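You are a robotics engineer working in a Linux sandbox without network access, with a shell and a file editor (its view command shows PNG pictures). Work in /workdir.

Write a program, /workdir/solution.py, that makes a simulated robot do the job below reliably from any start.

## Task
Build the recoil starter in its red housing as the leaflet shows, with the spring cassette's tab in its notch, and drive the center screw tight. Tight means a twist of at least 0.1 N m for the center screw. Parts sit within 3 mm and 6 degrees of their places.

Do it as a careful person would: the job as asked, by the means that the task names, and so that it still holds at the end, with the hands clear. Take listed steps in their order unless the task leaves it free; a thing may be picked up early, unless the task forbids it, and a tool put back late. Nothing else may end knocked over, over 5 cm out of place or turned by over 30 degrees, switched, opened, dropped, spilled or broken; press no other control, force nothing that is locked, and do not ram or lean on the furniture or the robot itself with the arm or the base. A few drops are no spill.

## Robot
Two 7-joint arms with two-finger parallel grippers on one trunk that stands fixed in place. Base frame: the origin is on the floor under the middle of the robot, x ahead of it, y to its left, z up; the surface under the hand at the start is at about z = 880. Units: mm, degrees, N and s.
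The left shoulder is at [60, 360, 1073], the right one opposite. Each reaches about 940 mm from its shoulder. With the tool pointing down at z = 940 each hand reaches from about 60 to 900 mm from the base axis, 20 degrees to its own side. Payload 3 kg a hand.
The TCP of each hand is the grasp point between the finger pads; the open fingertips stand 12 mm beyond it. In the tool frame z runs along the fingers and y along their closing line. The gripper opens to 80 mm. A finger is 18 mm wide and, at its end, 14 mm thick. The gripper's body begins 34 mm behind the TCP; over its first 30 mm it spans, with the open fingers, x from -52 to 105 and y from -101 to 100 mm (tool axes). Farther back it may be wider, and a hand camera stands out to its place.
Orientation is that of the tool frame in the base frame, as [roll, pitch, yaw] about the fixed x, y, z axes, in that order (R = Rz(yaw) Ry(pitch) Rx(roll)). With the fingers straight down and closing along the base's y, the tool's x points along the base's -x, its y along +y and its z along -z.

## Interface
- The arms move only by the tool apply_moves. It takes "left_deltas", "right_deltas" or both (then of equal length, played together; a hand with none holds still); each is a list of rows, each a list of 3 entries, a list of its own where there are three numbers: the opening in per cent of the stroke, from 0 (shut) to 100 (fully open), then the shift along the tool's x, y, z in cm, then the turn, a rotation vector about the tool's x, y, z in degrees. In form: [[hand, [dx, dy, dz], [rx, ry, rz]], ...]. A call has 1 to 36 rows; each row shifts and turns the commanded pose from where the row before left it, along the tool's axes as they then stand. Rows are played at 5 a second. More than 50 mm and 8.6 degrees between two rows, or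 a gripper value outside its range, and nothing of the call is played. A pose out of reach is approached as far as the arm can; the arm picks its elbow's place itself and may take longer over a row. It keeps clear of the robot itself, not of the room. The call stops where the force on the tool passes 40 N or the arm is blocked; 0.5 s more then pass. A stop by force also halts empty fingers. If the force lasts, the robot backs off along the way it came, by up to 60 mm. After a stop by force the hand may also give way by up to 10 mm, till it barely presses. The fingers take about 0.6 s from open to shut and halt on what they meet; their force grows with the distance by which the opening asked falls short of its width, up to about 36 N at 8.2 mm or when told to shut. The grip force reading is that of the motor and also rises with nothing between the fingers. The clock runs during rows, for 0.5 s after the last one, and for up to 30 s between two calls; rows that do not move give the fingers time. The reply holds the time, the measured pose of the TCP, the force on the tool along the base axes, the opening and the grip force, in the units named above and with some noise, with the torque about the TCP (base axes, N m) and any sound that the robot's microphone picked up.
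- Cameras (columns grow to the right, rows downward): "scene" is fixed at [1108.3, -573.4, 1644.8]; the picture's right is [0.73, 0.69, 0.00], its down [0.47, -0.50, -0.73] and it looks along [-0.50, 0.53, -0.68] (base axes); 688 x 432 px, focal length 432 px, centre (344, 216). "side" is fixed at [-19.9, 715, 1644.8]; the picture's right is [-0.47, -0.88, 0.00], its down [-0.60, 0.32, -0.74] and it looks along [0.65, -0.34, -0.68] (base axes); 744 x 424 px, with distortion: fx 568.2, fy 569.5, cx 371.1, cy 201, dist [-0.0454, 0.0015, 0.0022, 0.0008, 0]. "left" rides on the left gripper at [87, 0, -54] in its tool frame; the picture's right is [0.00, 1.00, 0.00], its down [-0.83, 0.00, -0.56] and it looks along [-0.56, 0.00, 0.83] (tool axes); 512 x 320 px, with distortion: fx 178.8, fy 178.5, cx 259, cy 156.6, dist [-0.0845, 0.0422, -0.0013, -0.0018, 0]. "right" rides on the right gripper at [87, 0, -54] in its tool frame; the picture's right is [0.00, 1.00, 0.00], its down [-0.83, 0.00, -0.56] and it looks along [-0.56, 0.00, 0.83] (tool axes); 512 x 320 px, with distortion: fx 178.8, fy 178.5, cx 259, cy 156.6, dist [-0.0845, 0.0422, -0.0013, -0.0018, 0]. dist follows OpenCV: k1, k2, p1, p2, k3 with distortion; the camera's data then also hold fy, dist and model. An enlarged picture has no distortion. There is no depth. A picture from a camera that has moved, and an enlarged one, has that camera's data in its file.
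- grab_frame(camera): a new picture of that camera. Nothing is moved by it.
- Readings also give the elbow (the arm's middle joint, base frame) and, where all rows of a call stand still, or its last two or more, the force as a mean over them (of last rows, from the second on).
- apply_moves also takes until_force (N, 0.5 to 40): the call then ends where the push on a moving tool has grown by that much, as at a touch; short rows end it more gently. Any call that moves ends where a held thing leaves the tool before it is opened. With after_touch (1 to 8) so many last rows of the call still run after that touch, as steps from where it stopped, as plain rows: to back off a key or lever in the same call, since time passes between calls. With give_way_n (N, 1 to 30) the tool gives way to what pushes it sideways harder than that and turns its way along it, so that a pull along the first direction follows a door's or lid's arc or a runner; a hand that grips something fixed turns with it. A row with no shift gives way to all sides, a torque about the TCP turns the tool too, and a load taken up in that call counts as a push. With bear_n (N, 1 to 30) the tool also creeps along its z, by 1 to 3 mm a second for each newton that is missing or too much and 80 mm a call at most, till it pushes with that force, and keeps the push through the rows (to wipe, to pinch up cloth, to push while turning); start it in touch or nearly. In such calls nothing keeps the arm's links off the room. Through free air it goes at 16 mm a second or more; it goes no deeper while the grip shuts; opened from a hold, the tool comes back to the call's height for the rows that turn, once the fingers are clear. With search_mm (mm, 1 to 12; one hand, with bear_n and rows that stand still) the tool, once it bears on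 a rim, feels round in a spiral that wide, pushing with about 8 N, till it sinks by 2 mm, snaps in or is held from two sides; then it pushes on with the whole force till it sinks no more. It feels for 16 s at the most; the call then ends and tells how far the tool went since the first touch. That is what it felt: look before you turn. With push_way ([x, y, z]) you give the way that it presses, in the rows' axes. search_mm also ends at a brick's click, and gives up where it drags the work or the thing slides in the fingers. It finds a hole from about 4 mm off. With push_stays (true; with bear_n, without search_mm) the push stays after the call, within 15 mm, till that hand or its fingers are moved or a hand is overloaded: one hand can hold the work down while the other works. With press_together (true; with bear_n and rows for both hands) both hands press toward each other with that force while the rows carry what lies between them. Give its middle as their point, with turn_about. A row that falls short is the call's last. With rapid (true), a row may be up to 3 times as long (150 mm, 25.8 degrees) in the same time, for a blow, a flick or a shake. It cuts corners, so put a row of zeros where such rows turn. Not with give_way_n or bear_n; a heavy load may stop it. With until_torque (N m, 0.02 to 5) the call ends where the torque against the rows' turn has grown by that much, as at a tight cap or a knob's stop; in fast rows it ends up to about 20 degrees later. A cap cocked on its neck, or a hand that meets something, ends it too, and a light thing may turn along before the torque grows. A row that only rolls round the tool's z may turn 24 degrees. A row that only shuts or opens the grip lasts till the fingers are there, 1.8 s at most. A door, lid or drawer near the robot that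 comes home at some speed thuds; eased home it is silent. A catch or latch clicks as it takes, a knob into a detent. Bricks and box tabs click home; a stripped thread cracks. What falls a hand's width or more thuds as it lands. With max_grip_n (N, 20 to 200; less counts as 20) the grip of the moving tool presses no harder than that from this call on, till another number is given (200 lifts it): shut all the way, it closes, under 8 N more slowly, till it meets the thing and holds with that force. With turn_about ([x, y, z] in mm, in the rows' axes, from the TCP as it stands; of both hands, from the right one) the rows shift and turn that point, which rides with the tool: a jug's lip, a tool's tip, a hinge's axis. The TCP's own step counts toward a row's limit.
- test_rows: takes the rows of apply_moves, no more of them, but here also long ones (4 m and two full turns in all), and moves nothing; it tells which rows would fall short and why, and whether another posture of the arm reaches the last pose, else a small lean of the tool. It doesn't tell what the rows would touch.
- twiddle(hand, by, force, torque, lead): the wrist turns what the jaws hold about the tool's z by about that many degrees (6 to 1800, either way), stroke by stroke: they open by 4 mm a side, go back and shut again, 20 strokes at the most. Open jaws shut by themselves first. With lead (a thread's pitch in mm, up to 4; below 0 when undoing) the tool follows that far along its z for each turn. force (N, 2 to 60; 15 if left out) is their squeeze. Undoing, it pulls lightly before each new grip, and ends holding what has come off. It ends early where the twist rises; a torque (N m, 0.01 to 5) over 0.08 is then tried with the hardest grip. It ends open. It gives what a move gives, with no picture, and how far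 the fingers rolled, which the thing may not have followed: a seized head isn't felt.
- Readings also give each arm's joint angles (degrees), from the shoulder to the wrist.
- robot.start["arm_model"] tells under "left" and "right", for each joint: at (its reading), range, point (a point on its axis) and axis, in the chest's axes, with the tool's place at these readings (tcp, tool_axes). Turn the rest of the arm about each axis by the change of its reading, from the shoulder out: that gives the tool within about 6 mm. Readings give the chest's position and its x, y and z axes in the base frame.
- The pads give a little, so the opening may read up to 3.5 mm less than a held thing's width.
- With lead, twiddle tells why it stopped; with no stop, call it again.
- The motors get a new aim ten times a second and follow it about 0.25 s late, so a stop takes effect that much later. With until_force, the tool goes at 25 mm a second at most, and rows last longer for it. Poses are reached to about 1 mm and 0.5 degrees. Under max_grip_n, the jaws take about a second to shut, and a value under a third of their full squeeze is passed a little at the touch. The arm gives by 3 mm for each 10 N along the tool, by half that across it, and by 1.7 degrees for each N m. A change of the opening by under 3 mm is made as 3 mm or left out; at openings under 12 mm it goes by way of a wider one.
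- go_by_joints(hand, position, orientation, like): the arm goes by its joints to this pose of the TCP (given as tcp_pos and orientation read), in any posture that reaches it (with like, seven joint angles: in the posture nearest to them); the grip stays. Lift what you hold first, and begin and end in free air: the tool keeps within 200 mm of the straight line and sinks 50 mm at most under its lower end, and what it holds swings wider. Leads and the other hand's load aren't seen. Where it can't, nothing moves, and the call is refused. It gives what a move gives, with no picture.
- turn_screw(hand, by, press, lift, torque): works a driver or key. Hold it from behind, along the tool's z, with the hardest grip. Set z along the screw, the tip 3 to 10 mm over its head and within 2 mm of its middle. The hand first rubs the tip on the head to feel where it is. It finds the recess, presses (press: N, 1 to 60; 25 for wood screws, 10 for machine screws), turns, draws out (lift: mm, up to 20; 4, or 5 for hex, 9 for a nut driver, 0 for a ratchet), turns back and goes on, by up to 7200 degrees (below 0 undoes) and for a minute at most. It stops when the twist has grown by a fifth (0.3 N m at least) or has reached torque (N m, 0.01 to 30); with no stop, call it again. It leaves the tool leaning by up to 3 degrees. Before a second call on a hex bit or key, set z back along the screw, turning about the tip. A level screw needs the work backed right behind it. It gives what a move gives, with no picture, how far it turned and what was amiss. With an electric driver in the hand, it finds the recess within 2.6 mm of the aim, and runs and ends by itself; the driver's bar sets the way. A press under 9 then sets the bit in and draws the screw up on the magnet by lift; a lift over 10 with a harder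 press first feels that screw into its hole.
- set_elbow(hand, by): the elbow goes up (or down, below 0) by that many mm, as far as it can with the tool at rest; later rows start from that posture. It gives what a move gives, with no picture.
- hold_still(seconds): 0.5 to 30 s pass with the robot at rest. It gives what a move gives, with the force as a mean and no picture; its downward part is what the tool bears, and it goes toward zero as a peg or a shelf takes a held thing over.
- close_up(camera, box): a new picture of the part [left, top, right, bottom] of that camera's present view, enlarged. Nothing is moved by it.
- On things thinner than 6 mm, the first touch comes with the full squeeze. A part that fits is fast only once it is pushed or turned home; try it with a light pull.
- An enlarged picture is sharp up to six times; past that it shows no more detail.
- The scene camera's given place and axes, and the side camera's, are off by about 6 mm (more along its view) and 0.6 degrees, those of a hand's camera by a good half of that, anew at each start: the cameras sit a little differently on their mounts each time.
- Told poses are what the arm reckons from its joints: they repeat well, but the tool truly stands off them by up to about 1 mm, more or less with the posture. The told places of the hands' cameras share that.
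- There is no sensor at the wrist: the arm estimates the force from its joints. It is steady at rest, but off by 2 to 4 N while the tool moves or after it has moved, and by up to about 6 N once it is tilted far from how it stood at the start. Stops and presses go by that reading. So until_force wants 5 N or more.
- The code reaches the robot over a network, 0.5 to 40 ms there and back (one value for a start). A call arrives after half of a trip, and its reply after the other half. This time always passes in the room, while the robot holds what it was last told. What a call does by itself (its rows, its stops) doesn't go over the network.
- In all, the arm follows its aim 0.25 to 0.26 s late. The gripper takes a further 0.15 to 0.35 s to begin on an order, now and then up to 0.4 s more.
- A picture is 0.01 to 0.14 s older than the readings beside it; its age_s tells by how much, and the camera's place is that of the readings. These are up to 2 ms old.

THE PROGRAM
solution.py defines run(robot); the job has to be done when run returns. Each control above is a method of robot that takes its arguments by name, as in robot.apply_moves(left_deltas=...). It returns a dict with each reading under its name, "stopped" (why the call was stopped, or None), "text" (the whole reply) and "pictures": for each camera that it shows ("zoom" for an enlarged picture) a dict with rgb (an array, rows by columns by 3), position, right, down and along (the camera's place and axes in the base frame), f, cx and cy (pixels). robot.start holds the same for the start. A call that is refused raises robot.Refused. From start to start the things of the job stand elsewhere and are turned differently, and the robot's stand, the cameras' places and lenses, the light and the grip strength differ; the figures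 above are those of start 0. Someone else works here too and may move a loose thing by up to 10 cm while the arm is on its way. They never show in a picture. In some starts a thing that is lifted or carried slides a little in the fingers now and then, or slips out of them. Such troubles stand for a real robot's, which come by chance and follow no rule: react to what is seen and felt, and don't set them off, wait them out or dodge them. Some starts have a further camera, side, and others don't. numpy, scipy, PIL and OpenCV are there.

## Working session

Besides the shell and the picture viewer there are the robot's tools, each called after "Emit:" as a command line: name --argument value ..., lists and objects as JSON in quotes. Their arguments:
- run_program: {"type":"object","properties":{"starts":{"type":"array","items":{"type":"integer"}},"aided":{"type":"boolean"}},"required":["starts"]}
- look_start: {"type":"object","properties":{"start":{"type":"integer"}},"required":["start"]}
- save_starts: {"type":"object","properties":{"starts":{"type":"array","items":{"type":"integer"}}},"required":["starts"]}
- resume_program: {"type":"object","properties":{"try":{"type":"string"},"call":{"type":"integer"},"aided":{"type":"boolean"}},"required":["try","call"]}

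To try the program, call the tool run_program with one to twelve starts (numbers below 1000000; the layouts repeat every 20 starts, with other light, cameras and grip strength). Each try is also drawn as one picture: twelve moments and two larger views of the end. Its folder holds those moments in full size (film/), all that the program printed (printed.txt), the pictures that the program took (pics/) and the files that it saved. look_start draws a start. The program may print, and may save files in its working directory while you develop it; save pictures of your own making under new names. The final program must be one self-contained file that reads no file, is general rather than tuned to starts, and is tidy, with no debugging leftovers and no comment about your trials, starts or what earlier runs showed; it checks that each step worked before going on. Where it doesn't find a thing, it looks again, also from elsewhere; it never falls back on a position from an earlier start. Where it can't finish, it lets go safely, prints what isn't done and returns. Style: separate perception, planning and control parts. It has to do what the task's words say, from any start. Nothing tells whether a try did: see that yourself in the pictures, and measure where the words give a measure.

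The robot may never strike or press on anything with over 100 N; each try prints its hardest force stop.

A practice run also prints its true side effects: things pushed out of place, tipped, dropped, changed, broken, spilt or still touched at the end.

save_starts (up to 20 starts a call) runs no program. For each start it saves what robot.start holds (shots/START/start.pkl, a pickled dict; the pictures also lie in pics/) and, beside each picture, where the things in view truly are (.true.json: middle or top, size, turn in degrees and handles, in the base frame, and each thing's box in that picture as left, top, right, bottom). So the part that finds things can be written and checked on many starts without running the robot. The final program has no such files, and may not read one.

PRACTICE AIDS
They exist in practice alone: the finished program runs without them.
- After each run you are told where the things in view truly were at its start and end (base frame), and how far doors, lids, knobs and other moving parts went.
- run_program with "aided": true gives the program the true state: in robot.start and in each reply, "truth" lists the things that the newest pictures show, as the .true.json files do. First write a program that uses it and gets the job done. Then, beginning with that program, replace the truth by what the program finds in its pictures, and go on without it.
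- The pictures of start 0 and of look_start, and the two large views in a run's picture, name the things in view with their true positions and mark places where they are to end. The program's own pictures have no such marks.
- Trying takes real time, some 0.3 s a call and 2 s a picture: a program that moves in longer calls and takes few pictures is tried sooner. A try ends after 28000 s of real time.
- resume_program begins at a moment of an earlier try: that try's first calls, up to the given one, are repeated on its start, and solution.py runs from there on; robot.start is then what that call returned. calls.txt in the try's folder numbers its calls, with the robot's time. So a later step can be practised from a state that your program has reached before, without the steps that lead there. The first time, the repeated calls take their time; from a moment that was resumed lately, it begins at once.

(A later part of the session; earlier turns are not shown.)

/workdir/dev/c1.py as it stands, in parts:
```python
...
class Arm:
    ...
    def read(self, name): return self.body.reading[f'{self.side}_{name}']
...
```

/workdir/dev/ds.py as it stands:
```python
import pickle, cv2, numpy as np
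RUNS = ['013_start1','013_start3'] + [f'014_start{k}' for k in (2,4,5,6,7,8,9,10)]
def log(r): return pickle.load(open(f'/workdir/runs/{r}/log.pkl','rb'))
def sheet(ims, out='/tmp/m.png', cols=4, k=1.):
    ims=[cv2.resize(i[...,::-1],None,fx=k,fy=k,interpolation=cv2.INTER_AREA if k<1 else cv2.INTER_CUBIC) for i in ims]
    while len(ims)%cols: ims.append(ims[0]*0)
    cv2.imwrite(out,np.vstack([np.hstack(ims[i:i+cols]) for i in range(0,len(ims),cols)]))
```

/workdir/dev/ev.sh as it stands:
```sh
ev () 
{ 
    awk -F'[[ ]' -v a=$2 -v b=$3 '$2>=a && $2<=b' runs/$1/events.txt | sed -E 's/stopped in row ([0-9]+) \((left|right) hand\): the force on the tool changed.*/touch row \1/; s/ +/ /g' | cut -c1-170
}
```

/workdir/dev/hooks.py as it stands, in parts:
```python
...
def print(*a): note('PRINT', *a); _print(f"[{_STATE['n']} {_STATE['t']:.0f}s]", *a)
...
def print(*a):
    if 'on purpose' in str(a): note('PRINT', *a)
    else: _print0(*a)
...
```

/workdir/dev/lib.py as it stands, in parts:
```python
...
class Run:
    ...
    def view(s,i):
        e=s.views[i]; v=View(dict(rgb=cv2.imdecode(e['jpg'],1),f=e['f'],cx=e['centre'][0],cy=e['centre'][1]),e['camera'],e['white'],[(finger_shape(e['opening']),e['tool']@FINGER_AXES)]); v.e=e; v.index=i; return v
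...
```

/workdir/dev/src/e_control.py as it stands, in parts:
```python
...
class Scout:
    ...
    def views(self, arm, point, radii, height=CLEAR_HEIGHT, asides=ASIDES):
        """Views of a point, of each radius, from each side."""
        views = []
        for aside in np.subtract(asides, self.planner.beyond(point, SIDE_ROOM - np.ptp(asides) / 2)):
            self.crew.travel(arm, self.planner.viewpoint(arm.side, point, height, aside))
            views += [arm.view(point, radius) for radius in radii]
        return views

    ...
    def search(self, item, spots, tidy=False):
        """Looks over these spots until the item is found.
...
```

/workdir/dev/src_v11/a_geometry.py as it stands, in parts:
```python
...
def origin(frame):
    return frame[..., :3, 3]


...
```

Emit:
run_program --starts '[81,82,83,84,85,86,87,88,89,90,91,92]' --aided false

```text
start 81: the program ran to its end; ended at 746 s after 437 calls; force stops 0; side effects: none; picture: runs/063_start81/film.png
truly, at the start (base frame, mm): spring cassette middle [785.0, 268.0, 894.0], turned -35.0 degrees; rope reel middle [768.0, 162.0, 902.0], turned -70.0 degrees; starter pawl middle [772.0, -172.0, 902.0], turned -90.0 degrees; starter pawl middle [772.0, -220.0, 902.0], turned -90.0 degrees; friction collar middle [838.0, -210.0, 894.0], turned -90.0 degrees; friction plate middle [840.0, -300.0, 894.0], turned -90.0 degrees; center screw middle [768.0, -270.0, 902.0], turned -90.0 degrees; cross screwdriver middle [694.0, -248.0, 904.0], turned -90.0 degrees; maple block middle [770.0, -590.0, 915.0], turned 100.0 degrees
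truly, at the end (base frame, mm): spring cassette middle [763.0, -21.0, 899.0], turned -90.0 degrees; rope reel middle [768.0, -20.0, 917.0], turned -92.0 degrees; starter pawl middle [769.0, -40.0, 927.0], turned -93.0 degrees; starter pawl middle [767.0, -2.0, 927.0], turned 90.0 degrees; friction collar middle [768.0, -20.0, 932.0], turned -122.0 degrees; friction plate middle [768.0, -20.0, 943.0], turned -92.0 degrees; center screw middle [768.0, -20.0, 943.0], turned -159.0 degrees; cross screwdriver middle [695.0, -246.0, 904.0], turned -90.0 degrees; starter leaflet middle [717.0, 588.0, 1013.0], turned -71.0 degrees; maple block middle [770.0, -590.0, 915.0], turned 100.0 degrees; starter job board middle [768.0, -20.0, 903.0], turned -90.0 degrees; starter housing middle [777.0, -1.0, 915.0], turned -91.0 degrees
truly, parts that move: measuring drawer slides from 0 (shut) to 352 (open) mm: 0 at the start, 0 to 0 on the way, 0 at the end; spanners drawer slides from 0 (shut) to 352 (open) mm: 0 at the start, 0 to 0 on the way, 0 at the end; tire inflator pressure dial turns from 0 (shut) to 120 (open) degrees: 0 at the start, 0 to 0 on the way, 0 at the end; tire inflator start button slides from 0 (shut) to 4 (open) mm: -0 at the start, -0 to -0 on the way, -0 at the end; locks drawer slides from 0 (shut) to 352 (open) mm: 0 at the start, 0 to 0 on the way, 0 at the end
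[436 742s] The starter is built and its screw is tight.

start 82: the program ran to its end; ended at 781 s after 457 calls; force stops 0; side effects: none; picture: runs/063_start82/film.png
truly, at the start (base frame, mm): spring cassette middle [785.0, 268.0, 894.0], turned -35.0 degrees; rope reel middle [768.0, 162.0, 902.0], turned -70.0 degrees; starter pawl middle [772.0, -172.0, 902.0], turned -90.0 degrees; starter pawl middle [772.0, -220.0, 902.0], turned -90.0 degrees; friction collar middle [838.0, -210.0, 894.0], turned -90.0 degrees; friction plate middle [840.0, -300.0, 894.0], turned -90.0 degrees; center screw middle [768.0, -270.0, 902.0], turned -90.0 degrees; cross screwdriver middle [694.0, -248.0, 904.0], turned -90.0 degrees; starter housing middle [777.0, -1.0, 915.0], turned -90.0 degrees; starter job board middle [768.0, -20.0, 903.0], turned -90.0 degrees; tire inflator pressure dial middle [922.0, 5.0, 940.0], turned to 0.0 degrees (shut 0.0, open 120.0)
truly, at the end (base frame, mm): spring cassette middle [764.0, -21.0, 899.0], turned -90.0 degrees; rope reel middle [768.0, -21.0, 917.0], turned -91.0 degrees; starter pawl middle [766.0, -2.0, 927.0], turned 90.0 degrees; starter pawl middle [770.0, -39.0, 927.0], turned -91.0 degrees; friction collar middle [768.0, -20.0, 932.0], turned -120.0 degrees; friction plate middle [768.0, -21.0, 943.0], turned -92.0 degrees; center screw middle [768.0, -20.0, 943.0], turned -164.0 degrees; cross screwdriver middle [695.0, -248.0, 904.0], turned -90.0 degrees; starter leaflet middle [719.0, 631.0, 1013.0], turned -70.0 degrees; maple block middle [770.0, -590.0, 915.0], turned 100.0 degrees; starter job board middle [768.0, -20.0, 903.0], turned -90.0 degrees; starter housing middle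 [777.0, -1.0, 915.0], turned -90.0 degrees
truly, parts that move: tire inflator pressure dial turns from 0 (shut) to 120 (open) degrees: 0 at the start, 0 to 0 on the way, 0 at the end; measuring drawer slides from 0 (shut) to 352 (open) mm: 0 at the start, 0 to 0 on the way, 0 at the end; spanners drawer slides from 0 (shut) to 352 (open) mm: 0 at the start, 0 to 0 on the way, 0 at the end; tire inflator start button slides from 0 (shut) to 4 (open) mm: -0 at the start, -0 to -0 on the way, -0 at the end; locks drawer slides from 0 (shut) to 352 (open) mm: 0 at the start, 0 to 0 on the way, 0 at the end
[456 777s] The starter is built and its screw is tight.

start 83: the program ran to its end; ended at 763 s after 460 calls; force stops 0; side effects: none; picture: runs/063_start83/film.png
truly, at the start (base frame, mm): spring cassette middle [785.0, 268.0, 894.0], turned -35.0 degrees; rope reel middle [768.0, 162.0, 902.0], turned -70.0 degrees; starter pawl middle [772.0, -172.0, 902.0], turned -90.0 degrees; starter pawl middle [772.0, -220.0, 902.0], turned -90.0 degrees; friction collar middle [838.0, -210.0, 894.0], turned -90.0 degrees; friction plate middle [840.0, -300.0, 894.0], turned -90.0 degrees; center screw middle [768.0, -270.0, 902.0], turned -90.0 degrees; cross screwdriver middle [694.0, -248.0, 904.0], turned -90.0 degrees; starter job board middle [768.0, -20.0, 903.0], turned -90.0 degrees; tire inflator air chuck middle [990.0, -130.0, 1022.0], turned -90.0 degrees; starter housing middle [777.0, -1.0, 915.0], turned -90.0 degrees; tire inflator hose middle [991.0, -254.0, 942.0]; maple block middle [770.0, -590.0, 915.0], turned 100.0 degrees
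truly, at the end (base frame, mm): spring cassette middle [764.0, -20.0, 899.0], turned -90.0 degrees; rope reel middle [769.0, -20.0, 917.0], turned -91.0 degrees; starter pawl middle [770.0, -39.0, 927.0], turned -91.0 degrees; starter pawl middle [766.0, -1.0, 927.0], turned 90.0 degrees; friction collar middle [768.0, -20.0, 932.0], turned -1.0 degrees; friction plate middle [768.0, -20.0, 943.0], turned -92.0 degrees; center screw middle [768.0, -20.0, 943.0], turned -158.0 degrees; cross screwdriver middle [695.0, -247.0, 904.0], turned -90.0 degrees; starter leaflet middle [637.0, 622.0, 1013.0], turned -59.0 degrees; maple block middle [770.0, -590.0, 915.0], turned 100.0 degrees; starter job board middle [768.0, -20.0, 903.0], turned -90.0 degrees; starter housing middle [777.0, -1.0, 915.0], turned -90.0 degrees
truly, parts that move: measuring drawer slides from 0 (shut) to 352 (open) mm: 0 at the start, 0 to 0 on the way, 0 at the end; tire inflator pressure dial turns from 0 (shut) to 120 (open) degrees: 0 at the start, 0 to 0 on the way, 0 at the end; tire inflator start button slides from 0 (shut) to 4 (open) mm: -0 at the start, -0 to -0 on the way, -0 at the end; locks drawer slides from 0 (shut) to 352 (open) mm: 0 at the start, 0 to 0 on the way, 0 at the end
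[459 759s] The starter is built and its screw is tight.

start 84: the program ran to its end; ended at 1274 s after 883 calls; force stops 0; side effects: none; picture: runs/063_start84/film.png
truly, at the start (base frame, mm): spring cassette middle [785.0, 268.0, 894.0], turned -35.0 degrees; rope reel middle [768.0, 162.0, 902.0], turned -70.0 degrees; starter pawl middle [772.0, -172.0, 902.0], turned -90.0 degrees; starter pawl middle [772.0, -220.0, 902.0], turned -90.0 degrees; friction collar middle [838.0, -210.0, 894.0], turned -90.0 degrees; friction plate middle [840.0, -300.0, 894.0], turned -90.0 degrees; center screw middle [768.0, -270.0, 902.0], turned -90.0 degrees; cross screwdriver middle [694.0, -248.0, 904.0], turned -90.0 degrees
truly, at the end (base frame, mm): spring cassette middle [762.0, -21.0, 899.0], turned -90.0 degrees; rope reel middle [767.0, -20.0, 917.0], turned -91.0 degrees; starter pawl middle [765.0, -2.0, 927.0], turned 90.0 degrees; starter pawl middle [768.0, -40.0, 927.0], turned -91.0 degrees; friction collar middle [767.0, -20.0, 932.0], turned -1.0 degrees; friction plate middle [768.0, -20.0, 943.0], turned -90.0 degrees; center screw middle [767.0, -20.0, 943.0], turned -105.0 degrees; starter leaflet middle [703.0, 628.0, 1013.0], turned -78.0 degrees; maple block middle [770.0, -590.0, 915.0], turned 100.0 degrees; cross screwdriver middle [797.0, -6.0, 1047.0], turned -144.0 degrees; starter job board middle [768.0, -20.0, 903.0], turned -90.0 degrees; starter housing middle [776.0, -1.0, 915.0], turned -90.0 degrees
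truly, parts that move: measuring drawer slides from 0 (shut) to 352 (open) mm: 0 at the start, 0 to 0 on the way, 0 at the end; spanners drawer slides from 0 (shut) to 352 (open) mm: 0 at the start, 0 to 0 on the way, 0 at the end; tire inflator pressure dial turns from 0 (shut) to 120 (open) degrees: 0 at the start, 0 to 0 on the way, 0 at the end; tire inflator start button slides from 0 (shut) to 4 (open) mm: -0 at the start, -0 to -0 on the way, -0 at the end; locks drawer slides from 0 (shut) to 352 (open) mm: 0 at the start, 0 to 0 on the way, 0 at the end
[256 355s] Trying again: the friction plate slipped out of the fingers.
[305 418s] Trying again: the friction plate slipped out of the fingers.
[520 812s] Trying again: the screwdriver slipped out of the fingers.
[593 905s] Trying again: the screwdriver is nowhere to be seen.
[665 995s] Trying again: the screwdriver is nowhere to be seen.
[737 1087s] Trying again: the screwdriver is nowhere to be seen.
[809 1177s] Trying again: the screwdriver is nowhere to be seen.
[881 1272s] Stopped: too much went wrong, and now the screwdriver is nowhere to be seen. Not done: drive the screw tight, put the screwdriver back.

start 85: the program ran to its end; ended at 874 s after 533 calls; force stops 0; side effects: none; picture: runs/063_start85/film.png
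truly, at the start (base frame, mm): spring cassette middle [785.0, 268.0, 894.0], turned -35.0 degrees; rope reel middle [768.0, 162.0, 902.0], turned -70.0 degrees; starter pawl middle [772.0, -172.0, 902.0], turned -90.0 degrees; starter pawl middle [772.0, -220.0, 902.0], turned -90.0 degrees; friction collar middle [838.0, -210.0, 894.0], turned -90.0 degrees; friction plate middle [840.0, -300.0, 894.0], turned -90.0 degrees; cross screwdriver middle [694.0, -248.0, 904.0], turned -90.0 degrees; starter housing middle [777.0, -1.0, 915.0], turned -90.0 degrees; starter job board middle [768.0, -20.0, 903.0], turned -90.0 degrees; maple block middle [770.0, -590.0, 915.0], turned 100.0 degrees
truly, at the end (base frame, mm): spring cassette middle [763.0, -20.0, 899.0], turned -90.0 degrees; rope reel middle [768.0, -20.0, 917.0], turned -91.0 degrees; starter pawl middle [766.0, -1.0, 927.0], turned 91.0 degrees; starter pawl middle [770.0, -39.0, 927.0], turned -91.0 degrees; friction collar middle [767.0, -20.0, 932.0], turned -119.0 degrees; friction plate middle [767.0, -20.0, 943.0], turned -92.0 degrees; cross screwdriver middle [695.0, -248.0, 904.0], turned -90.0 degrees; starter leaflet middle [622.0, 631.0, 1013.0], turned -78.0 degrees; maple block middle [770.0, -590.0, 915.0], turned 100.0 degrees; starter job board middle [768.0, -20.0, 903.0], turned -90.0 degrees; starter housing middle [776.0, -1.0, 915.0], turned -90.0 degrees
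truly, parts that move: measuring drawer slides from 0 (shut) to 352 (open) mm: 0 at the start, 0 to 0 on the way, 0 at the end; spanners drawer slides from 0 (shut) to 352 (open) mm: 0 at the start, 0 to 0 on the way, 0 at the end; tire inflator pressure dial turns from 0 (shut) to 120 (open) degrees: 0 at the start, 0 to 0 on the way, 0 at the end; tire inflator start button slides from 0 (shut) to 4 (open) mm: -0 at the start, -0 to -0 on the way, -0 at the end; locks drawer slides from 0 (shut) to 352 (open) mm: 0 at the start, 0 to 0 on the way, 0 at the end; arbor press lever turns from 0 (shut) to 110 (open) degrees: -0 at the start, -0 to -0 on the way, -0 at the end
[531 868s] The starter is built and its screw is tight.

start 86: the program ran to its end; ended at 784 s after 451 calls; force stops 0; side effects: none; picture: runs/063_start86/film.png
truly, at the start (base frame, mm): spring cassette middle [785.0, 268.0, 894.0], turned -35.0 degrees; rope reel middle [768.0, 162.0, 902.0], turned -70.0 degrees; starter pawl middle [772.0, -172.0, 902.0], turned -90.0 degrees; starter pawl middle [772.0, -220.0, 902.0], turned -90.0 degrees; friction collar middle [838.0, -210.0, 894.0], turned -90.0 degrees; friction plate middle [840.0, -300.0, 894.0], turned -90.0 degrees; cross screwdriver middle [694.0, -248.0, 904.0], turned -90.0 degrees; starter housing middle [777.0, -1.0, 915.0], turned -90.0 degrees; starter job board middle [768.0, -20.0, 903.0], turned -90.0 degrees
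truly, at the end (base frame, mm): spring cassette middle [763.0, -20.0, 899.0], turned -91.0 degrees; rope reel middle [768.0, -19.0, 917.0], turned -91.0 degrees; starter pawl middle [766.0, 0.0, 927.0], turned 89.0 degrees; starter pawl middle [770.0, -38.0, 927.0], turned -90.0 degrees; friction collar middle [768.0, -20.0, 932.0], turned -121.0 degrees; friction plate middle [768.0, -20.0, 943.0], turned -86.0 degrees; cross screwdriver middle [695.0, -244.0, 904.0], turned -91.0 degrees; starter leaflet middle [682.0, 620.0, 1013.0], turned -78.0 degrees; maple block middle [770.0, -590.0, 915.0], turned 100.0 degrees; starter job board middle [768.0, -20.0, 903.0], turned -90.0 degrees; starter housing middle [777.0, -1.0, 915.0], turned -90.0 degrees
truly, parts that move: measuring drawer slides from 0 (shut) to 352 (open) mm: 0 at the start, 0 to 0 on the way, 0 at the end; spanners drawer slides from 0 (shut) to 352 (open) mm: 0 at the start, 0 to 0 on the way, 0 at the end; tire inflator pressure dial turns from 0 (shut) to 120 (open) degrees: 0 at the start, 0 to 0 on the way, 0 at the end; tire inflator start button slides from 0 (shut) to 4 (open) mm: -0 at the start, -0 to -0 on the way, -0 at the end; locks drawer slides from 0 (shut) to 352 (open) mm: 0 at the start, 0 to 0 on the way, 0 at the end; bronze bushing slides from 0 (shut) to 17 (open) mm: 0 at the start, 0 to 0 on the way, 0 at the end
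[450 780s] The starter is built and its screw is tight.

start 87: the program ran to its end; ended at 813 s after 483 calls; force stops 0; side effects: none; picture: runs/063_start87/film.png
truly, at the start (base frame, mm): spring cassette middle [785.0, 268.0, 894.0], turned -35.0 degrees; rope reel middle [768.0, 162.0, 902.0], turned -70.0 degrees; starter pawl middle [772.0, -172.0, 902.0], turned -90.0 degrees; starter pawl middle [772.0, -220.0, 902.0], turned -90.0 degrees; friction collar middle [838.0, -210.0, 894.0], turned -90.0 degrees; friction plate middle [840.0, -300.0, 894.0], turned -90.0 degrees; center screw middle [768.0, -270.0, 902.0], turned -90.0 degrees; cross screwdriver middle [694.0, -248.0, 904.0], turned -90.0 degrees; starter housing middle [777.0, -1.0, 915.0], turned -90.0 degrees; starter job board middle [768.0, -20.0, 903.0], turned -90.0 degrees; maple block middle [770.0, -590.0, 915.0], turned 100.0 degrees; tire inflator pressure dial middle [922.0, 5.0, 940.0], turned to 0.0 degrees (shut 0.0, open 120.0)
truly, at the end (base frame, mm): spring cassette middle [764.0, -20.0, 899.0], turned -90.0 degrees; rope reel middle [768.0, -20.0, 917.0], turned -92.0 degrees; starter pawl middle [766.0, -2.0, 927.0], turned 90.0 degrees; starter pawl middle [769.0, -39.0, 927.0], turned -91.0 degrees; friction collar middle [768.0, -20.0, 932.0], turned -122.0 degrees; friction plate middle [768.0, -20.0, 943.0], turned -92.0 degrees; center screw middle [768.0, -20.0, 943.0], turned -169.0 degrees; cross screwdriver middle [693.0, -246.0, 904.0], turned -90.0 degrees; starter leaflet middle [713.0, 595.0, 1013.0], turned -70.0 degrees; maple block middle [770.0, -590.0, 915.0], turned 100.0 degrees; starter job board middle [768.0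, -20.0, 903.0], turned -90.0 degrees; starter housing middle [777.0, -1.0, 915.0], turned -90.0 degrees
truly, parts that move: tire inflator pressure dial turns from 0 (shut) to 120 (open) degrees: 0 at the start, 0 to 0 on the way, 0 at the end; measuring drawer slides from 0 (shut) to 352 (open) mm: 0 at the start, 0 to 0 on the way, 0 at the end; tire inflator start button slides from 0 (shut) to 4 (open) mm: -0 at the start, -0 to -0 on the way, -0 at the end; locks drawer slides from 0 (shut) to 352 (open) mm: 0 at the start, 0 to 0 on the way, 0 at the end
[393 677s] Trying again: the fingers did not get a hold on the screwdriver.
[482 809s] The starter is built and its screw is tight.

start 88: the program ran to its end; ended at 724 s after 427 calls; force stops 0; side effects: none; picture: runs/063_start88/film.png
truly, at the start (base frame, mm): spring cassette middle [785.0, 268.0, 894.0], turned -35.0 degrees; rope reel middle [768.0, 162.0, 902.0], turned -70.0 degrees; starter pawl middle [772.0, -172.0, 902.0], turned -90.0 degrees; starter pawl middle [772.0, -220.0, 902.0], turned -90.0 degrees; friction collar middle [838.0, -210.0, 894.0], turned -90.0 degrees; friction plate middle [840.0, -300.0, 894.0], turned -90.0 degrees; center screw middle [768.0, -270.0, 902.0], turned -90.0 degrees; starter housing middle [777.0, -1.0, 915.0], turned -90.0 degrees; cross screwdriver middle [694.0, -248.0, 904.0], turned -90.0 degrees; starter job board middle [768.0, -20.0, 903.0], turned -90.0 degrees; tire inflator pressure dial middle [922.0, 5.0, 940.0], turned to 0.0 degrees (shut 0.0, open 120.0); tire inflator start button middle [929.0, -50.0, 928.0], slid to -0.0 (shut 0.0, open 4.0)
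truly, at the end (base frame, mm): spring cassette middle [764.0, -19.0, 899.0], turned -90.0 degrees; rope reel middle [768.0, -19.0, 917.0], turned -90.0 degrees; starter pawl middle [766.0, 0.0, 927.0], turned 88.0 degrees; starter pawl middle [771.0, -38.0, 927.0], turned -91.0 degrees; friction collar middle [769.0, -20.0, 932.0], turned -120.0 degrees; friction plate middle [768.0, -20.0, 943.0], turned -89.0 degrees; center screw middle [768.0, -20.0, 943.0], turned -146.0 degrees; cross screwdriver middle [696.0, -248.0, 904.0], turned -90.0 degrees; starter leaflet middle [645.0, 645.0, 1013.0], turned -71.0 degrees; maple block middle [770.0, -590.0, 915.0], turned 100.0 degrees; starter job board middle [768.0, -20.0, 903.0], turned -90.0 degrees; starter housing middle [777.0, -1.0, 915.0], turned -90.0 degrees
truly, parts that move: tire inflator pressure dial turns from 0 (shut) to 120 (open) degrees: 0 at the start, 0 to 0 on the way, 0 at the end; tire inflator start button slides from 0 (shut) to 4 (open) mm: -0 at the start, -0 to -0 on the way, -0 at the end; measuring drawer slides from 0 (shut) to 352 (open) mm: 0 at the start, 0 to 0 on the way, 0 at the end; spanners drawer slides from 0 (shut) to 352 (open) mm: 0 at the start, 0 to 0 on the way, 0 at the end; locks drawer slides from 0 (shut) to 352 (open) mm: 0 at the start, 0 to 0 on the way, 0 at the end
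[426 720s] The starter is built and its screw is tight.

start 89: the program ran to its end; ended at 763 s after 458 calls; force stops 0; side effects: none; picture: runs/063_start89/film.png
truly, at the start (base frame, mm): spring cassette middle [785.0, 268.0, 894.0], turned -35.0 degrees; rope reel middle [768.0, 162.0, 902.0], turned -70.0 degrees; starter pawl middle [772.0, -172.0, 902.0], turned -90.0 degrees; starter pawl middle [772.0, -220.0, 902.0], turned -90.0 degrees; friction collar middle [838.0, -210.0, 894.0], turned -90.0 degrees; friction plate middle [840.0, -300.0, 894.0], turned -90.0 degrees; center screw middle [768.0, -270.0, 902.0], turned -90.0 degrees; cross screwdriver middle [694.0, -248.0, 904.0], turned -90.0 degrees; starter housing middle [777.0, -1.0, 915.0], turned -90.0 degrees; starter job board middle [768.0, -20.0, 903.0], turned -90.0 degrees
truly, at the end (base frame, mm): spring cassette middle [764.0, -20.0, 899.0], turned -90.0 degrees; rope reel middle [768.0, -20.0, 917.0], turned -91.0 degrees; starter pawl middle [767.0, -2.0, 927.0], turned 91.0 degrees; starter pawl middle [770.0, -40.0, 927.0], turned -92.0 degrees; friction collar middle [769.0, -20.0, 932.0], turned -120.0 degrees; friction plate middle [768.0, -20.0, 943.0], turned -88.0 degrees; cross screwdriver middle [696.0, -249.0, 904.0], turned -90.0 degrees; starter leaflet middle [636.0, 615.0, 1013.0], turned -55.0 degrees; maple block middle [770.0, -590.0, 915.0], turned 100.0 degrees; starter job board middle [768.0, -20.0, 903.0], turned -90.0 degrees; starter housing middle [777.0, -1.0, 915.0], turned -90.0 degrees
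truly, parts that move: measuring drawer slides from 0 (shut) to 352 (open) mm: 0 at the start, 0 to 0 on the way, 0 at the end; spanners drawer slides from 0 (shut) to 352 (open) mm: 0 at the start, 0 to 0 on the way, 0 at the end; tire inflator pressure dial turns from 0 (shut) to 120 (open) degrees: 0 at the start, 0 to 0 on the way, 0 at the end; tire inflator start button slides from 0 (shut) to 4 (open) mm: -0 at the start, -0 to -0 on the way, -0 at the end; locks drawer slides from 0 (shut) to 352 (open) mm: 0 at the start, 0 to 0 on the way, 0 at the end
[457 759s] The starter is built and its screw is tight.

start 90: the program ran to its end; ended at 719 s after 433 calls; force stops 0; side effects: none; picture: runs/063_start90/film.png
truly, at the start (base frame, mm): spring cassette middle [785.0, 268.0, 894.0], turned -35.0 degrees; rope reel middle [768.0, 162.0, 902.0], turned -70.0 degrees; starter pawl middle [772.0, -172.0, 902.0], turned -90.0 degrees; starter pawl middle [772.0, -220.0, 902.0], turned -90.0 degrees; friction collar middle [838.0, -210.0, 894.0], turned -90.0 degrees; friction plate middle [840.0, -300.0, 894.0], turned -90.0 degrees; cross screwdriver middle [694.0, -248.0, 904.0], turned -90.0 degrees; starter housing middle [777.0, -1.0, 915.0], turned -90.0 degrees; starter job board middle [768.0, -20.0, 903.0], turned -90.0 degrees
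truly, at the end (base frame, mm): spring cassette middle [764.0, -20.0, 899.0], turned -90.0 degrees; rope reel middle [769.0, -20.0, 917.0], turned -91.0 degrees; starter pawl middle [767.0, -1.0, 927.0], turned 90.0 degrees; starter pawl middle [771.0, -38.0, 927.0], turned -91.0 degrees; friction collar middle [768.0, -20.0, 932.0], turned -121.0 degrees; friction plate middle [769.0, -20.0, 943.0], turned -93.0 degrees; cross screwdriver middle [695.0, -248.0, 904.0], turned -90.0 degrees; starter leaflet middle [673.0, 630.0, 1013.0], turned -63.0 degrees; maple block middle [770.0, -590.0, 915.0], turned 100.0 degrees; starter job board middle [768.0, -20.0, 903.0], turned -90.0 degrees; starter housing middle [777.0, -1.0, 915.0], turned -90.0 degrees
truly, parts that move: measuring drawer slides from 0 (shut) to 352 (open) mm: 0 at the start, 0 to 0 on the way, 0 at the end; spanners drawer slides from 0 (shut) to 352 (open) mm: 0 at the start, 0 to 0 on the way, 0 at the end; tire inflator pressure dial turns from 0 (shut) to 120 (open) degrees: 0 at the start, 0 to 0 on the way, 0 at the end; tire inflator start button slides from 0 (shut) to 4 (open) mm: -0 at the start, -0 to -0 on the way, -0 at the end; locks drawer slides from 0 (shut) to 352 (open) mm: 0 at the start, 0 to 0 on the way, 0 at the end; bronze bushing slides from 0 (shut) to 17 (open) mm: 0 at the start, 0 to 0 on the way, 0 at the end
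[432 715s] The starter is built and its screw is tight.

start 91: the program ran to its end; ended at 730 s after 426 calls; force stops 0; side effects: none; picture: runs/063_start91/film.png
truly, at the start (base frame, mm): spring cassette middle [785.0, 268.0, 894.0], turned -35.0 degrees; rope reel middle [768.0, 162.0, 902.0], turned -70.0 degrees; starter pawl middle [772.0, -172.0, 902.0], turned -90.0 degrees; starter pawl middle [772.0, -220.0, 902.0], turned -90.0 degrees; friction collar middle [838.0, -210.0, 894.0], turned -90.0 degrees; friction plate middle [840.0, -300.0, 894.0], turned -90.0 degrees; cross screwdriver middle [694.0, -248.0, 904.0], turned -90.0 degrees; maple block middle [770.0, -590.0, 915.0], turned 100.0 degrees; starter housing middle [777.0, -1.0, 915.0], turned -90.0 degrees; starter job board middle [768.0, -20.0, 903.0], turned -90.0 degrees
truly, at the end (base frame, mm): spring cassette middle [763.0, -19.0, 899.0], turned -91.0 degrees; rope reel middle [769.0, -20.0, 917.0], turned -92.0 degrees; starter pawl middle [767.0, -1.0, 927.0], turned 90.0 degrees; starter pawl middle [770.0, -39.0, 927.0], turned -91.0 degrees; friction collar middle [769.0, -20.0, 932.0], turned -1.0 degrees; friction plate middle [769.0, -20.0, 943.0], turned -93.0 degrees; cross screwdriver middle [695.0, -246.0, 904.0], turned -89.0 degrees; starter leaflet middle [706.0, 621.0, 1013.0], turned -73.0 degrees; maple block middle [770.0, -590.0, 915.0], turned 100.0 degrees; starter job board middle [768.0, -20.0, 903.0], turned -90.0 degrees; starter housing middle [777.0, -1.0, 915.0], turned -90.0 degrees
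truly, parts that move: measuring drawer slides from 0 (shut) to 352 (open) mm: 0 at the start, 0 to 0 on the way, 0 at the end; spanners drawer slides from 0 (shut) to 352 (open) mm: 0 at the start, 0 to 0 on the way, 0 at the end; tire inflator pressure dial turns from 0 (shut) to 120 (open) degrees: 0 at the start, 0 to 0 on the way, 0 at the end; tire inflator start button slides from 0 (shut) to 4 (open) mm: -0 at the start, -0 to -0 on the way, -0 at the end; locks drawer slides from 0 (shut) to 352 (open) mm: 0 at the start, 0 to 0 on the way, 0 at the end
[425 724s] The starter is built and its screw is tight.

start 92: the program ran to its end; ended at 737 s after 430 calls; force stops 0; side effects: none; picture: runs/063_start92/film.png
truly, at the start (base frame, mm): spring cassette middle [785.0, 268.0, 894.0], turned -35.0 degrees; rope reel middle [768.0, 162.0, 902.0], turned -70.0 degrees; starter pawl middle [772.0, -172.0, 902.0], turned -90.0 degrees; starter pawl middle [772.0, -220.0, 902.0], turned -90.0 degrees; friction collar middle [838.0, -210.0, 894.0], turned -90.0 degrees; friction plate middle [840.0, -300.0, 894.0], turned -90.0 degrees; center screw middle [768.0, -270.0, 902.0], turned -90.0 degrees; cross screwdriver middle [694.0, -248.0, 904.0], turned -90.0 degrees; starter housing middle [777.0, -1.0, 915.0], turned -90.0 degrees; starter job board middle [768.0, -20.0, 903.0], turned -90.0 degrees
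truly, at the end (base frame, mm): spring cassette middle [763.0, -20.0, 899.0], turned -91.0 degrees; rope reel middle [768.0, -20.0, 917.0], turned -92.0 degrees; starter pawl middle [766.0, -1.0, 927.0], turned 89.0 degrees; starter pawl middle [770.0, -39.0, 927.0], turned -91.0 degrees; friction collar middle [768.0, -20.0, 932.0], turned -1.0 degrees; friction plate middle [767.0, -20.0, 943.0], turned -90.0 degrees; cross screwdriver middle [694.0, -246.0, 904.0], turned -90.0 degrees; starter leaflet middle [698.0, 594.0, 1013.0], turned -66.0 degrees; maple block middle [770.0, -590.0, 915.0], turned 100.0 degrees; starter job board middle [768.0, -20.0, 903.0], turned -90.0 degrees; starter housing middle [777.0, -1.0, 915.0], turned -90.0 degrees
truly, parts that move: measuring drawer slides from 0 (shut) to 352 (open) mm: 0 at the start, 0 to 0 on the way, 0 at the end; spanners drawer slides from 0 (shut) to 352 (open) mm: 0 at the start, 0 to 0 on the way, 0 at the end; tire inflator pressure dial turns from 0 (shut) to 120 (open) degrees: 0 at the start, 0 to 0 on the way, 0 at the end; tire inflator start button slides from 0 (shut) to 4 (open) mm: -0 at the start, -0 to -0 on the way, -0 at the end; locks drawer slides from 0 (shut) to 352 (open) mm: 0 at the start, 0 to 0 on the way, 0 at the end
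[429 733s] The starter is built and its screw is tight.
```

```bash
cd /workdir; . dev/ev.sh; ev 063_start84 495 595 | grep -vE "align" | cut -c1-170 | head -50; ls runs/063_start84/film
```

```text
[495 780s] settled [-0.2 0.1 0.2] [-0.2 -0.2 0.1]
[499 784s] #120 track screwdriver measure_bit sup 0.79 [764.6, 2.0, 966.0, 2.3, 6.9, -91.1] d [-2.8 21.2 7.9 6.1 3. 0. ] 0.1s
[500 786s] settled [-0.1 -0.1 0.1] [-0. -0. 0.1]
[504 789s] #125 track screwdriver measure_bit sup 0.82 [767.1, -18.8, 958.5, -3.4, -3.5, -91.2] d [-0.5 0.7 0.5 -4.4 -0.1 0. ] 0.2s
[510 795s] settled [-0. 0. -0.3] [0.1 0.2 0.1]
[511 797s] ! apply_moves ["touch row 9
[512 799s] torque -0.04 yaw 92.0 tip [767.8 -18.3 951.7]
[513 800s] torque -0.02 yaw 85.0 tip [768.6 -18.3 951.9]
[514 802s] torque -0.09 yaw 80.0 tip [768.6 -18.1 951.6]
[515 804s] torque -0.04 yaw 73.0 tip [768.9 -18.3 951.5]
[516 806s] torque 0.01 yaw 68.0 tip [769.2 -18.3 951. ]
[517 807s] torque 0.08 yaw 61.0 tip [769.4 -18.4 951. ]
[518 809s] torque 0.15 yaw 56.0 tip [769.4 -18.2 950.8]
[519 810s] ! apply_moves ['stopped in row 3 (right hand): the held thing left the tool; the commanded pose is now the measured one']
[520 812s] PRINT Trying again: the screwdriver slipped out of the fingers.
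[530 824s] #126 track rim follow_board sup 0.92 [767.7, -19.3, 890.5, -0.1, -0.1, -0.1] d [-0.3 0. 0.6 -0. 0.1 -0.7] 0.2s
[532 826s] guess screwdriver 157 [([840.0, -102.0, 1029.0], 130, 0.6), ([830.0, -85.0, 1039.0], 130, 0.58), ([947.0, -47.0, 922.0], 47, 0.42)] 1.2s
[534 828s] guess screwdriver 158 [] 0.0s
[536 831s] guess screwdriver 159 [] 0.0s
[541 839s] guess screwdriver 160 [] 0.0s
[546 846s] guess screwdriver 161 [] 0.0s
[551 851s] guess screwdriver 162 [] 0.0s
[556 858s] guess screwdriver 163 [] 0.0s
[558 860s] guess screwdriver 164 [] 0.0s
[563 866s] guess screwdriver 165 [] 0.0s
[568 874s] guess screwdriver 166 [] 0.0s
[573 881s] guess screwdriver 167 [([1072.0, 242.0, 881.0], 52, 0.51)] 0.5s
[578 889s] guess screwdriver 168 [] 0.0s
[583 894s] guess screwdriver 169 [] 0.0s
[588 900s] guess screwdriver 170 [] 0.0s
[593 905s] guess screwdriver 171 [] 0.0s
[593 905s] PRINT Trying again: the screwdriver is nowhere to be seen.
00_0s.png
01_35s.png
02_75s.png
03_117s.png
04_173s.png
05_247s.png
06_383s.png
07_527s.png
08_817s.png
09_955s.png
10_1115s.png
11_1274s.png
```

View /workdir/runs/063_start84/film.png

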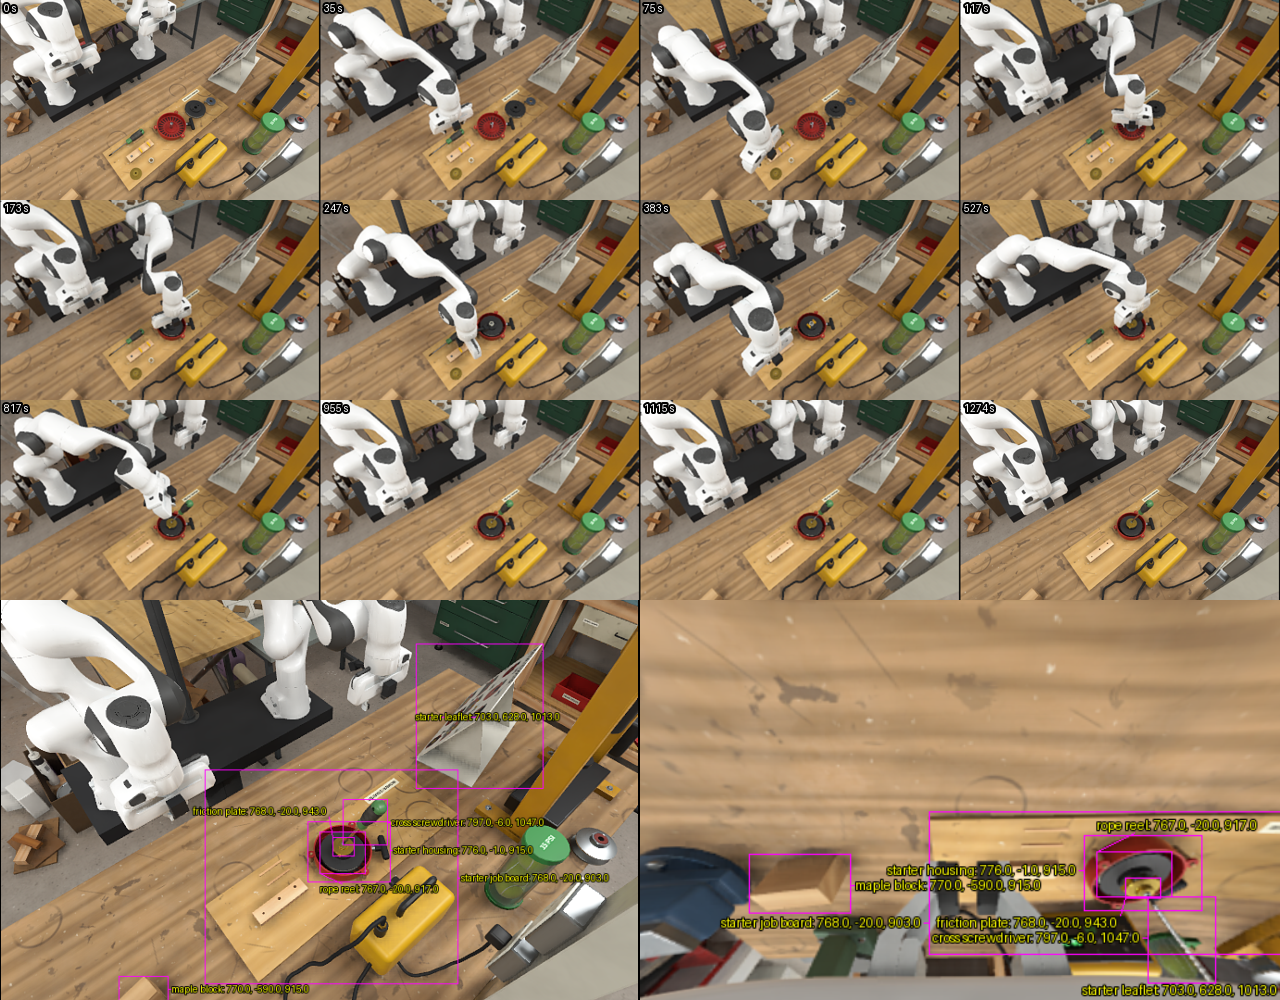

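```bash
cd /workdir; . dev/ev.sh; ev 063_start84 470 496 | grep -vE "align" | cut -c1-170; for f in $(grep -l "screwdriver slipped" runs/*/events.txt); do echo "== $f"; grep -B4 "screwdriver slipped" $f | grep -vE "align|^--" | sed 's/the commanded pose.*//' | cut -c1-130; done | head -90
```

```text
[472 748s] #109 identify screwdriver examine sup 0.70 [691.8, -348.0, 898.0, -67.5, -66.9, -71.1] d [ 0. 1.2 -0.8 -0.1 0. -0. ] 0.5s
[475 754s] #110 track screwdriver close_on sup 0.92 [691.9, -347.3, 897.8, -67.7, -67.2, -70.8] d [ 0.1 0.7 -0.2 -0.4 -0. 0.1] 0.1s
[479 758s] settled [0.2 0. 0.3] [-0. 0.2 0.1]
[482 763s] grip 32.8 40.0
[483 764s] TAKEN screwdriver right [ 21. 38. 5. 86. -37. 78. -49.] tilt 87.0
[483 764s] FETCHED ('right', 32.5, [5.0, -0.0, 168.3, -163.1, 0.0, 76.1], 'cost', 13.5, 'goal', [767.7, -19.3, 952.8, -0.0, -0.0, -91.3], 'twist', np.float64(-69.0))
[489 775s] #115 track screwdriver measure_bit sup 0.48 [781.4, -10.0, 959.4, 2.2, -2.0, -91.0] d [13.6 9.4 -7.8 0. -2.9 -0. ] 0.1s
[495 780s] settled [-0.2 0.1 0.2] [-0.2 -0.2 0.1]
== runs/022_start26/events.txt
[660 1168s]     torque -0.09 yaw 5.0 tip [769.6 -19.2 950.4]
[661 1171s] STROKE True -0.28 [769.1 -19.5 951.1]
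[662 1174s] DONE drive the screw tight
[663 1177s]    ! apply_moves ['stops so far: 1, the hardest at 42 N', 'stopped in row 12 (right hand): the force on the tool passe
[663 1177s] PRINT Trying again: the screwdriver slipped out of the fingers.
== runs/033_start30/events.txt
[484 778s]     grip 32.8
[485 780s] TAKEN screwdriver right [ 21.  38.   5.  85. -37.  78. -49.] tilt 87.0
[485 780s] FETCHED ('right', 32.5, [5.0, -0.0, 172.2, -163.1, 0.0, 76.1], 'cost', 12.8, 'goal', [767.8, -20.1, 952.1, -0.0, -0.0, 
[487 783s]    ! apply_moves ['stopped in row 6 (right hand): the held thing left the tool; 
[487 783s] PRINT Trying again: the screwdriver slipped out of the fingers.
[528 853s]     grip 33.0
[529 854s] TAKEN screwdriver left [ 38.  55. -16.  57.  27. 104.  20.] tilt 87.0
[529 854s] FETCHED ('left', 32.5, [5.0, -0.0, 168.3, -163.1, 0.0, 76.1], 'cost', 17.9, 'goal', [767.8, -20.1, 952.1, -0.0, -0.0, -
[530 856s]    ! apply_moves ['stopped in row 5 (left hand): the held thing left the tool; 
[530 856s] PRINT Trying again: the screwdriver slipped out of the fingers.
[562 902s]     grip 33.2
[563 904s] TAKEN screwdriver left [ 36.  58. -14.  51.  24. 108.  18.] tilt 87.0
[563 904s] FETCHED ('left', 32.5, [6.9, -0.0, 166.0, -163.1, 0.0, 76.1], 'cost', 20.2, 'goal', [767.8, -20.1, 952.1, -0.0, -0.0, -
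[564 905s]    ! apply_moves ['stopped in row 4 (left hand): the held thing left the tool; 
[564 905s] PRINT Trying again: the screwdriver slipped out of the fingers.
== runs/040_start36/events.txt
[383 635s]     grip 32.8 37.9
[384 636s] TAKEN screwdriver right [ 21.  38.   5.  86. -37.  77. -49.] tilt 87.0
[384 636s] FETCHED ('right', 32.5, [5.0, -0.0, 168.3, -163.1, 0.0, 76.1], 'cost', 13.4, 'goal', [768.8, -20.5, 951.7, -0.0, -0.0, 
[386 640s]    ! apply_moves ['stopped in row 6 (right hand): the held thing left the tool; 
[386 640s] PRINT Trying again: the screwdriver slipped out of the fingers.
== runs/048_start52/events.txt
[535 871s]     grip 32.5 40.9
[536 872s] TAKEN screwdriver right [ 16.  33.   5.  94. -39.  72. -51.] tilt 87.0
[536 872s] FETCHED ('right', 32.5, [6.9, -0.0, 166.0, -163.1, 0.0, 76.1], 'cost', 14.8, 'goal', [760.8, -78.9, 951.6, -0.0, -0.0, 
[537 874s]    ! apply_moves ['stopped in row 4 (right hand): the held thing left the tool; 
[538 875s] PRINT Trying again: the screwdriver slipped out of the fingers.
== runs/050_start45/events.txt
[551 888s] TAKEN screwdriver right [ 21.  38.   5.  86. -37.  77. -49.] tilt 87.0
[551 888s] FETCHED ('right', 32.5, [5.0, -0.0, 168.3, -163.1, 0.0, 76.1], 'cost', 13.5, 'goal', [767.8, -19.2, 952.7, -0.0, -0.0, 
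[551 888s] DROPPED slide stand
[552 889s]    ! apply_moves ['stopped in row 4 (right hand): the held thing left the tool; 
[553 891s] PRINT Trying again: the screwdriver slipped out of the fingers.
== runs/050_start52/events.txt
[925 1450s] TAKEN screwdriver right [ 21.  38.   4.  86. -36.  78. -49.] tilt 87.0
[925 1450s] FETCHED ('right', 32.5, [6.9, -0.0, 166.0, -163.1, 0.0, 76.1], 'cost', 15.1, 'goal', [767.9, -21.5, 951.4, -0.0, -0.0,
[925 1450s] DROPPED slide stand
[926 1451s]    ! apply_moves ['stopped in row 4 (right hand): the held thing left the tool; 
[927 1452s] PRINT Trying again: the screwdriver slipped out of the fingers.
== runs/054_start125/events.txt
[1101 1759s]     torque 0.8 yaw 48.0 tip [768.8 -18.7 949.9]
[1102 1761s]     torque 0.74 yaw 42.0 tip [768.6 -18.6 950. ]
[1103 1763s]     torque 0.02 yaw 35.0 tip [768.7 -18.4 950.1]
[1104 1764s]     torque 0.04 yaw 29.0 tip [768.9 -18.7 950.1]
[1106 1768s] PRINT Trying again: the screwdriver slipped out of the fingers.
== runs/058_start130/events.txt
[1032 1641s]     settled [-0.1 -0.2  0.5] [ 0.2 -0.  -0. ]
[1035 1646s]     grip 31.5 33.1
[1036 1647s] TAKEN screwdriver right [ -9.  22.  31. 123. -19.  24.   6.] tilt 105.0
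[1038 1653s]    ! apply_moves ['stopped in row 20 (right hand): the held thing left the tool; 
[1039 1655s] PRINT Trying again: the screwdriver slipped out of the fingers.
== runs/058_start131/events.txt
[1381 2244s]   #297 track screwdriver close_on sup 0.79 [736.0, -217.2, 887.3, -63.0, -45.6, -94.1] d [ 1.8  1.6 -5.7  3.2 -1.3  0
[1383 2246s]     settled [-0.2  0.   0.2] [-0.1  0.2 -0.1]
[1386 2251s]     grip 32.6 37.8
[1387 2253s]    ! apply_moves ['stopped in row 5 (left hand): the held thing left the tool; 
[1388 2254s] PRINT Trying again: the screwdriver slipped out of the fingers.
[1409 2285s]     settled [ 0.   0.1 -0.4] [-0.1 -0.1 -0. ]
[1412 2290s]     grip 33.0 38.2
[1413 2291s] TAKEN screwdriver right [ 14.  49.  10.  63.  -4.  62. -28.] tilt 72.0
[1414 2292s]    ! apply_moves ['stopped in row 4 (right hand): the held thing left the tool; 
[1415 2294s] PRINT Trying again: the screwdriver slipped out of the fingers.
== runs/058_start135/events.txt
[1436 2462s]     grip 32.8 32.6
[1437 2463s] TAKEN screwdriver right [ 20.  38.   6.  86. -36.  77. -50.] tilt 86.0
[1437 2463s] FETCHED ('right', 32.5, [6.9, -0.0, 169.9, -163.1, 0.0, 76.1], 'cost', 12.9, 'goal', [767.6, -19.2, 951.8, -0.0, -0.0
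[1439 2466s]    ! apply_moves ['stopped in row 6 (right hand): the held thing left the tool; 
[1440 2468s] PRINT Trying again: the screwdriver slipped out of the fingers.
== runs/059_start136/events.txt
[512 848s]     settled [-0.3 -0.2  0.1] [0.1 0.  0. ]
[515 852s]     grip 26.2 29.1
[516 854s] TAKEN screwdriver right [18. 30. -2. 99.  6. 51. 87.] tilt 84.0
[519 861s]    ! apply_moves ['stopped in row 4 (right hand): the held thing left the tool; 
[520 863s] PRINT Trying again: the screwdriver slipped out of the fingers.
== runs/063_start84/events.txt
[516 806s]     torque 0.01 yaw 68.0 tip [769.2 -18.3 951. ]
[517 807s]     torque 0.08 yaw 61.0 tip [769.4 -18.4 951. ]
[518 809s]     torque 0.15 yaw 56.0 tip [769.4 -18.2 950.8]
[519 810s]    ! apply_moves ['stopped in row 3 (right hand): the held thing left the tool; 
[520 812s] PRINT Trying again: the screwdriver slipped out of the fingers.
```

```bash
cd /workdir; cat > /tmp/t.py <<'E'
import pickle, glob, numpy as np, re
for f in sorted(glob.glob('runs/0[3-6]*/events.txt')):
    L=open(f).read().split('\n')
    first=False
    for l in L:
        if 'FETCHED' in l and '32.5' in l: first=True
        m=re.search(r'measure_bit sup ([\d.]+) .* d \[(.*?)\]',l)
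        if m:
            d=np.array([float(x) for x in m.group(2).split()])
            if np.linalg.norm(d[:3])>6 or np.abs(d[3:]).max()>3: print(f[5:17],l[:12],first,m.group(1),d)
            first=False
E
python /tmp/t.py | head -60; grep -c . /dev/null; cat runs/0[3-6]*/events.txt | grep -c "FETCHED.*32.5"
```

```text
040_start35/ [387 666s]   True 0.79 [-3.5  3.5 -1.3  3.3  1.3 -0. ]
040_start36/ [433 708s]   True 0.71 [ 1.1  9.   1.1  2.8 -0.4 -0. ]
040_start36/ [439 714s]   False 0.79 [ 1.4 -9.3 -1.7 -4.3 -0.7 -0. ]
047_start37/ [387 650s]   True 0.79 [-1.  11.8 -1.  -1.  -2.   0. ]
047_start37/ [397 660s]   False 0.84 [ 1.9 -8.5  0.4 -4.5 -2.3  0. ]
047_start41/ [418 700s]   True 0.87 [-2.6 11.9  0.2  0.5 -0.1 -0. ]
047_start41/ [426 708s]   False 0.81 [ 1.5 -7.3 -2.1 -0.9 -0.6  0. ]
054_start124 [1660 2711s] True 0.75 [ -1.1 -12.3   0.4  -1.3   1.   -0. ]
054_start124 [1679 2731s] False 0.74 [ 0.1  0.8  0.3  3.5  0.2 -0. ]
054_start125 [1051 1681s] True 0.92 [ 2.3 -4.5 -3.8 -1.2 -0.   0. ]
056_start125 [1015 1586s] True 0.71 [12.3  2.  -3.2  0.3 -3.9  0. ]
056_start129 [1493 2303s] True 0.76 [-0.8 -8.4 -1.9 -2.3 -0.1  0. ]
058_start132 [2179 3898s] True 0.79 [ 1.8 -5.8  0.3 -0.6 -0.7  0. ]
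059_start133 [483 812s]   True 0.81 [-3.2 -6.1 -0.4 -1.2  0.2  0. ]
063_start84/ [489 775s]   True 0.48 [13.6  9.4 -7.8  0.  -2.9 -0. ]
063_start84/ [499 784s]   False 0.79 [-2.8 21.2  7.9  6.1  3.   0. ]
063_start84/ [504 789s]   False 0.82 [-0.5  0.7  0.5 -4.4 -0.1  0. ]
063_start85/ [372 646s]   True 0.73 [ 0.6 20.3  4.1  1.   0.1  0. ]
063_start85/ [382 656s]   False 0.72 [-2.  14.8 -4.5  3.1  1.1 -0. ]
063_start85/ [431 723s]   False 0.79 [ 1.3 -2.7 -1.7 -5.8 -0.8 -0. ]
063_start85/ [479 790s]   False 0.79 [ 0.1  1.3 -0.3 -3.3 -0.1 -0. ]
0
163
```

```bash
cd /workdir; cat > /tmp/t.py <<'E'
__name__='x'
exec(open('dev/lib.py').read())
R=Run('063_start84')
ims=[np.clip(R.view(i).rgb*1.2,0,255).astype(np.uint8) for i in (152,153,154,155,156,157)]
for i in (152,153,154,155,156,157): print(i, origin(R.views[i]['tool']))
sheet(ims,cols=2)
E
OMP_NUM_THREADS=1 python /tmp/t.py
```

```text
152 [ 650.4   90.4 1022.2]
153 [ 734.2  167.7 1021.8]
154 [ 738.9  -33.3 1128.6]
155 [ 760.4  -81.6 1127.4]
156 [ 714.2   13.8 1126.3]
157 [ 740.2  -35.  1127.1]
```

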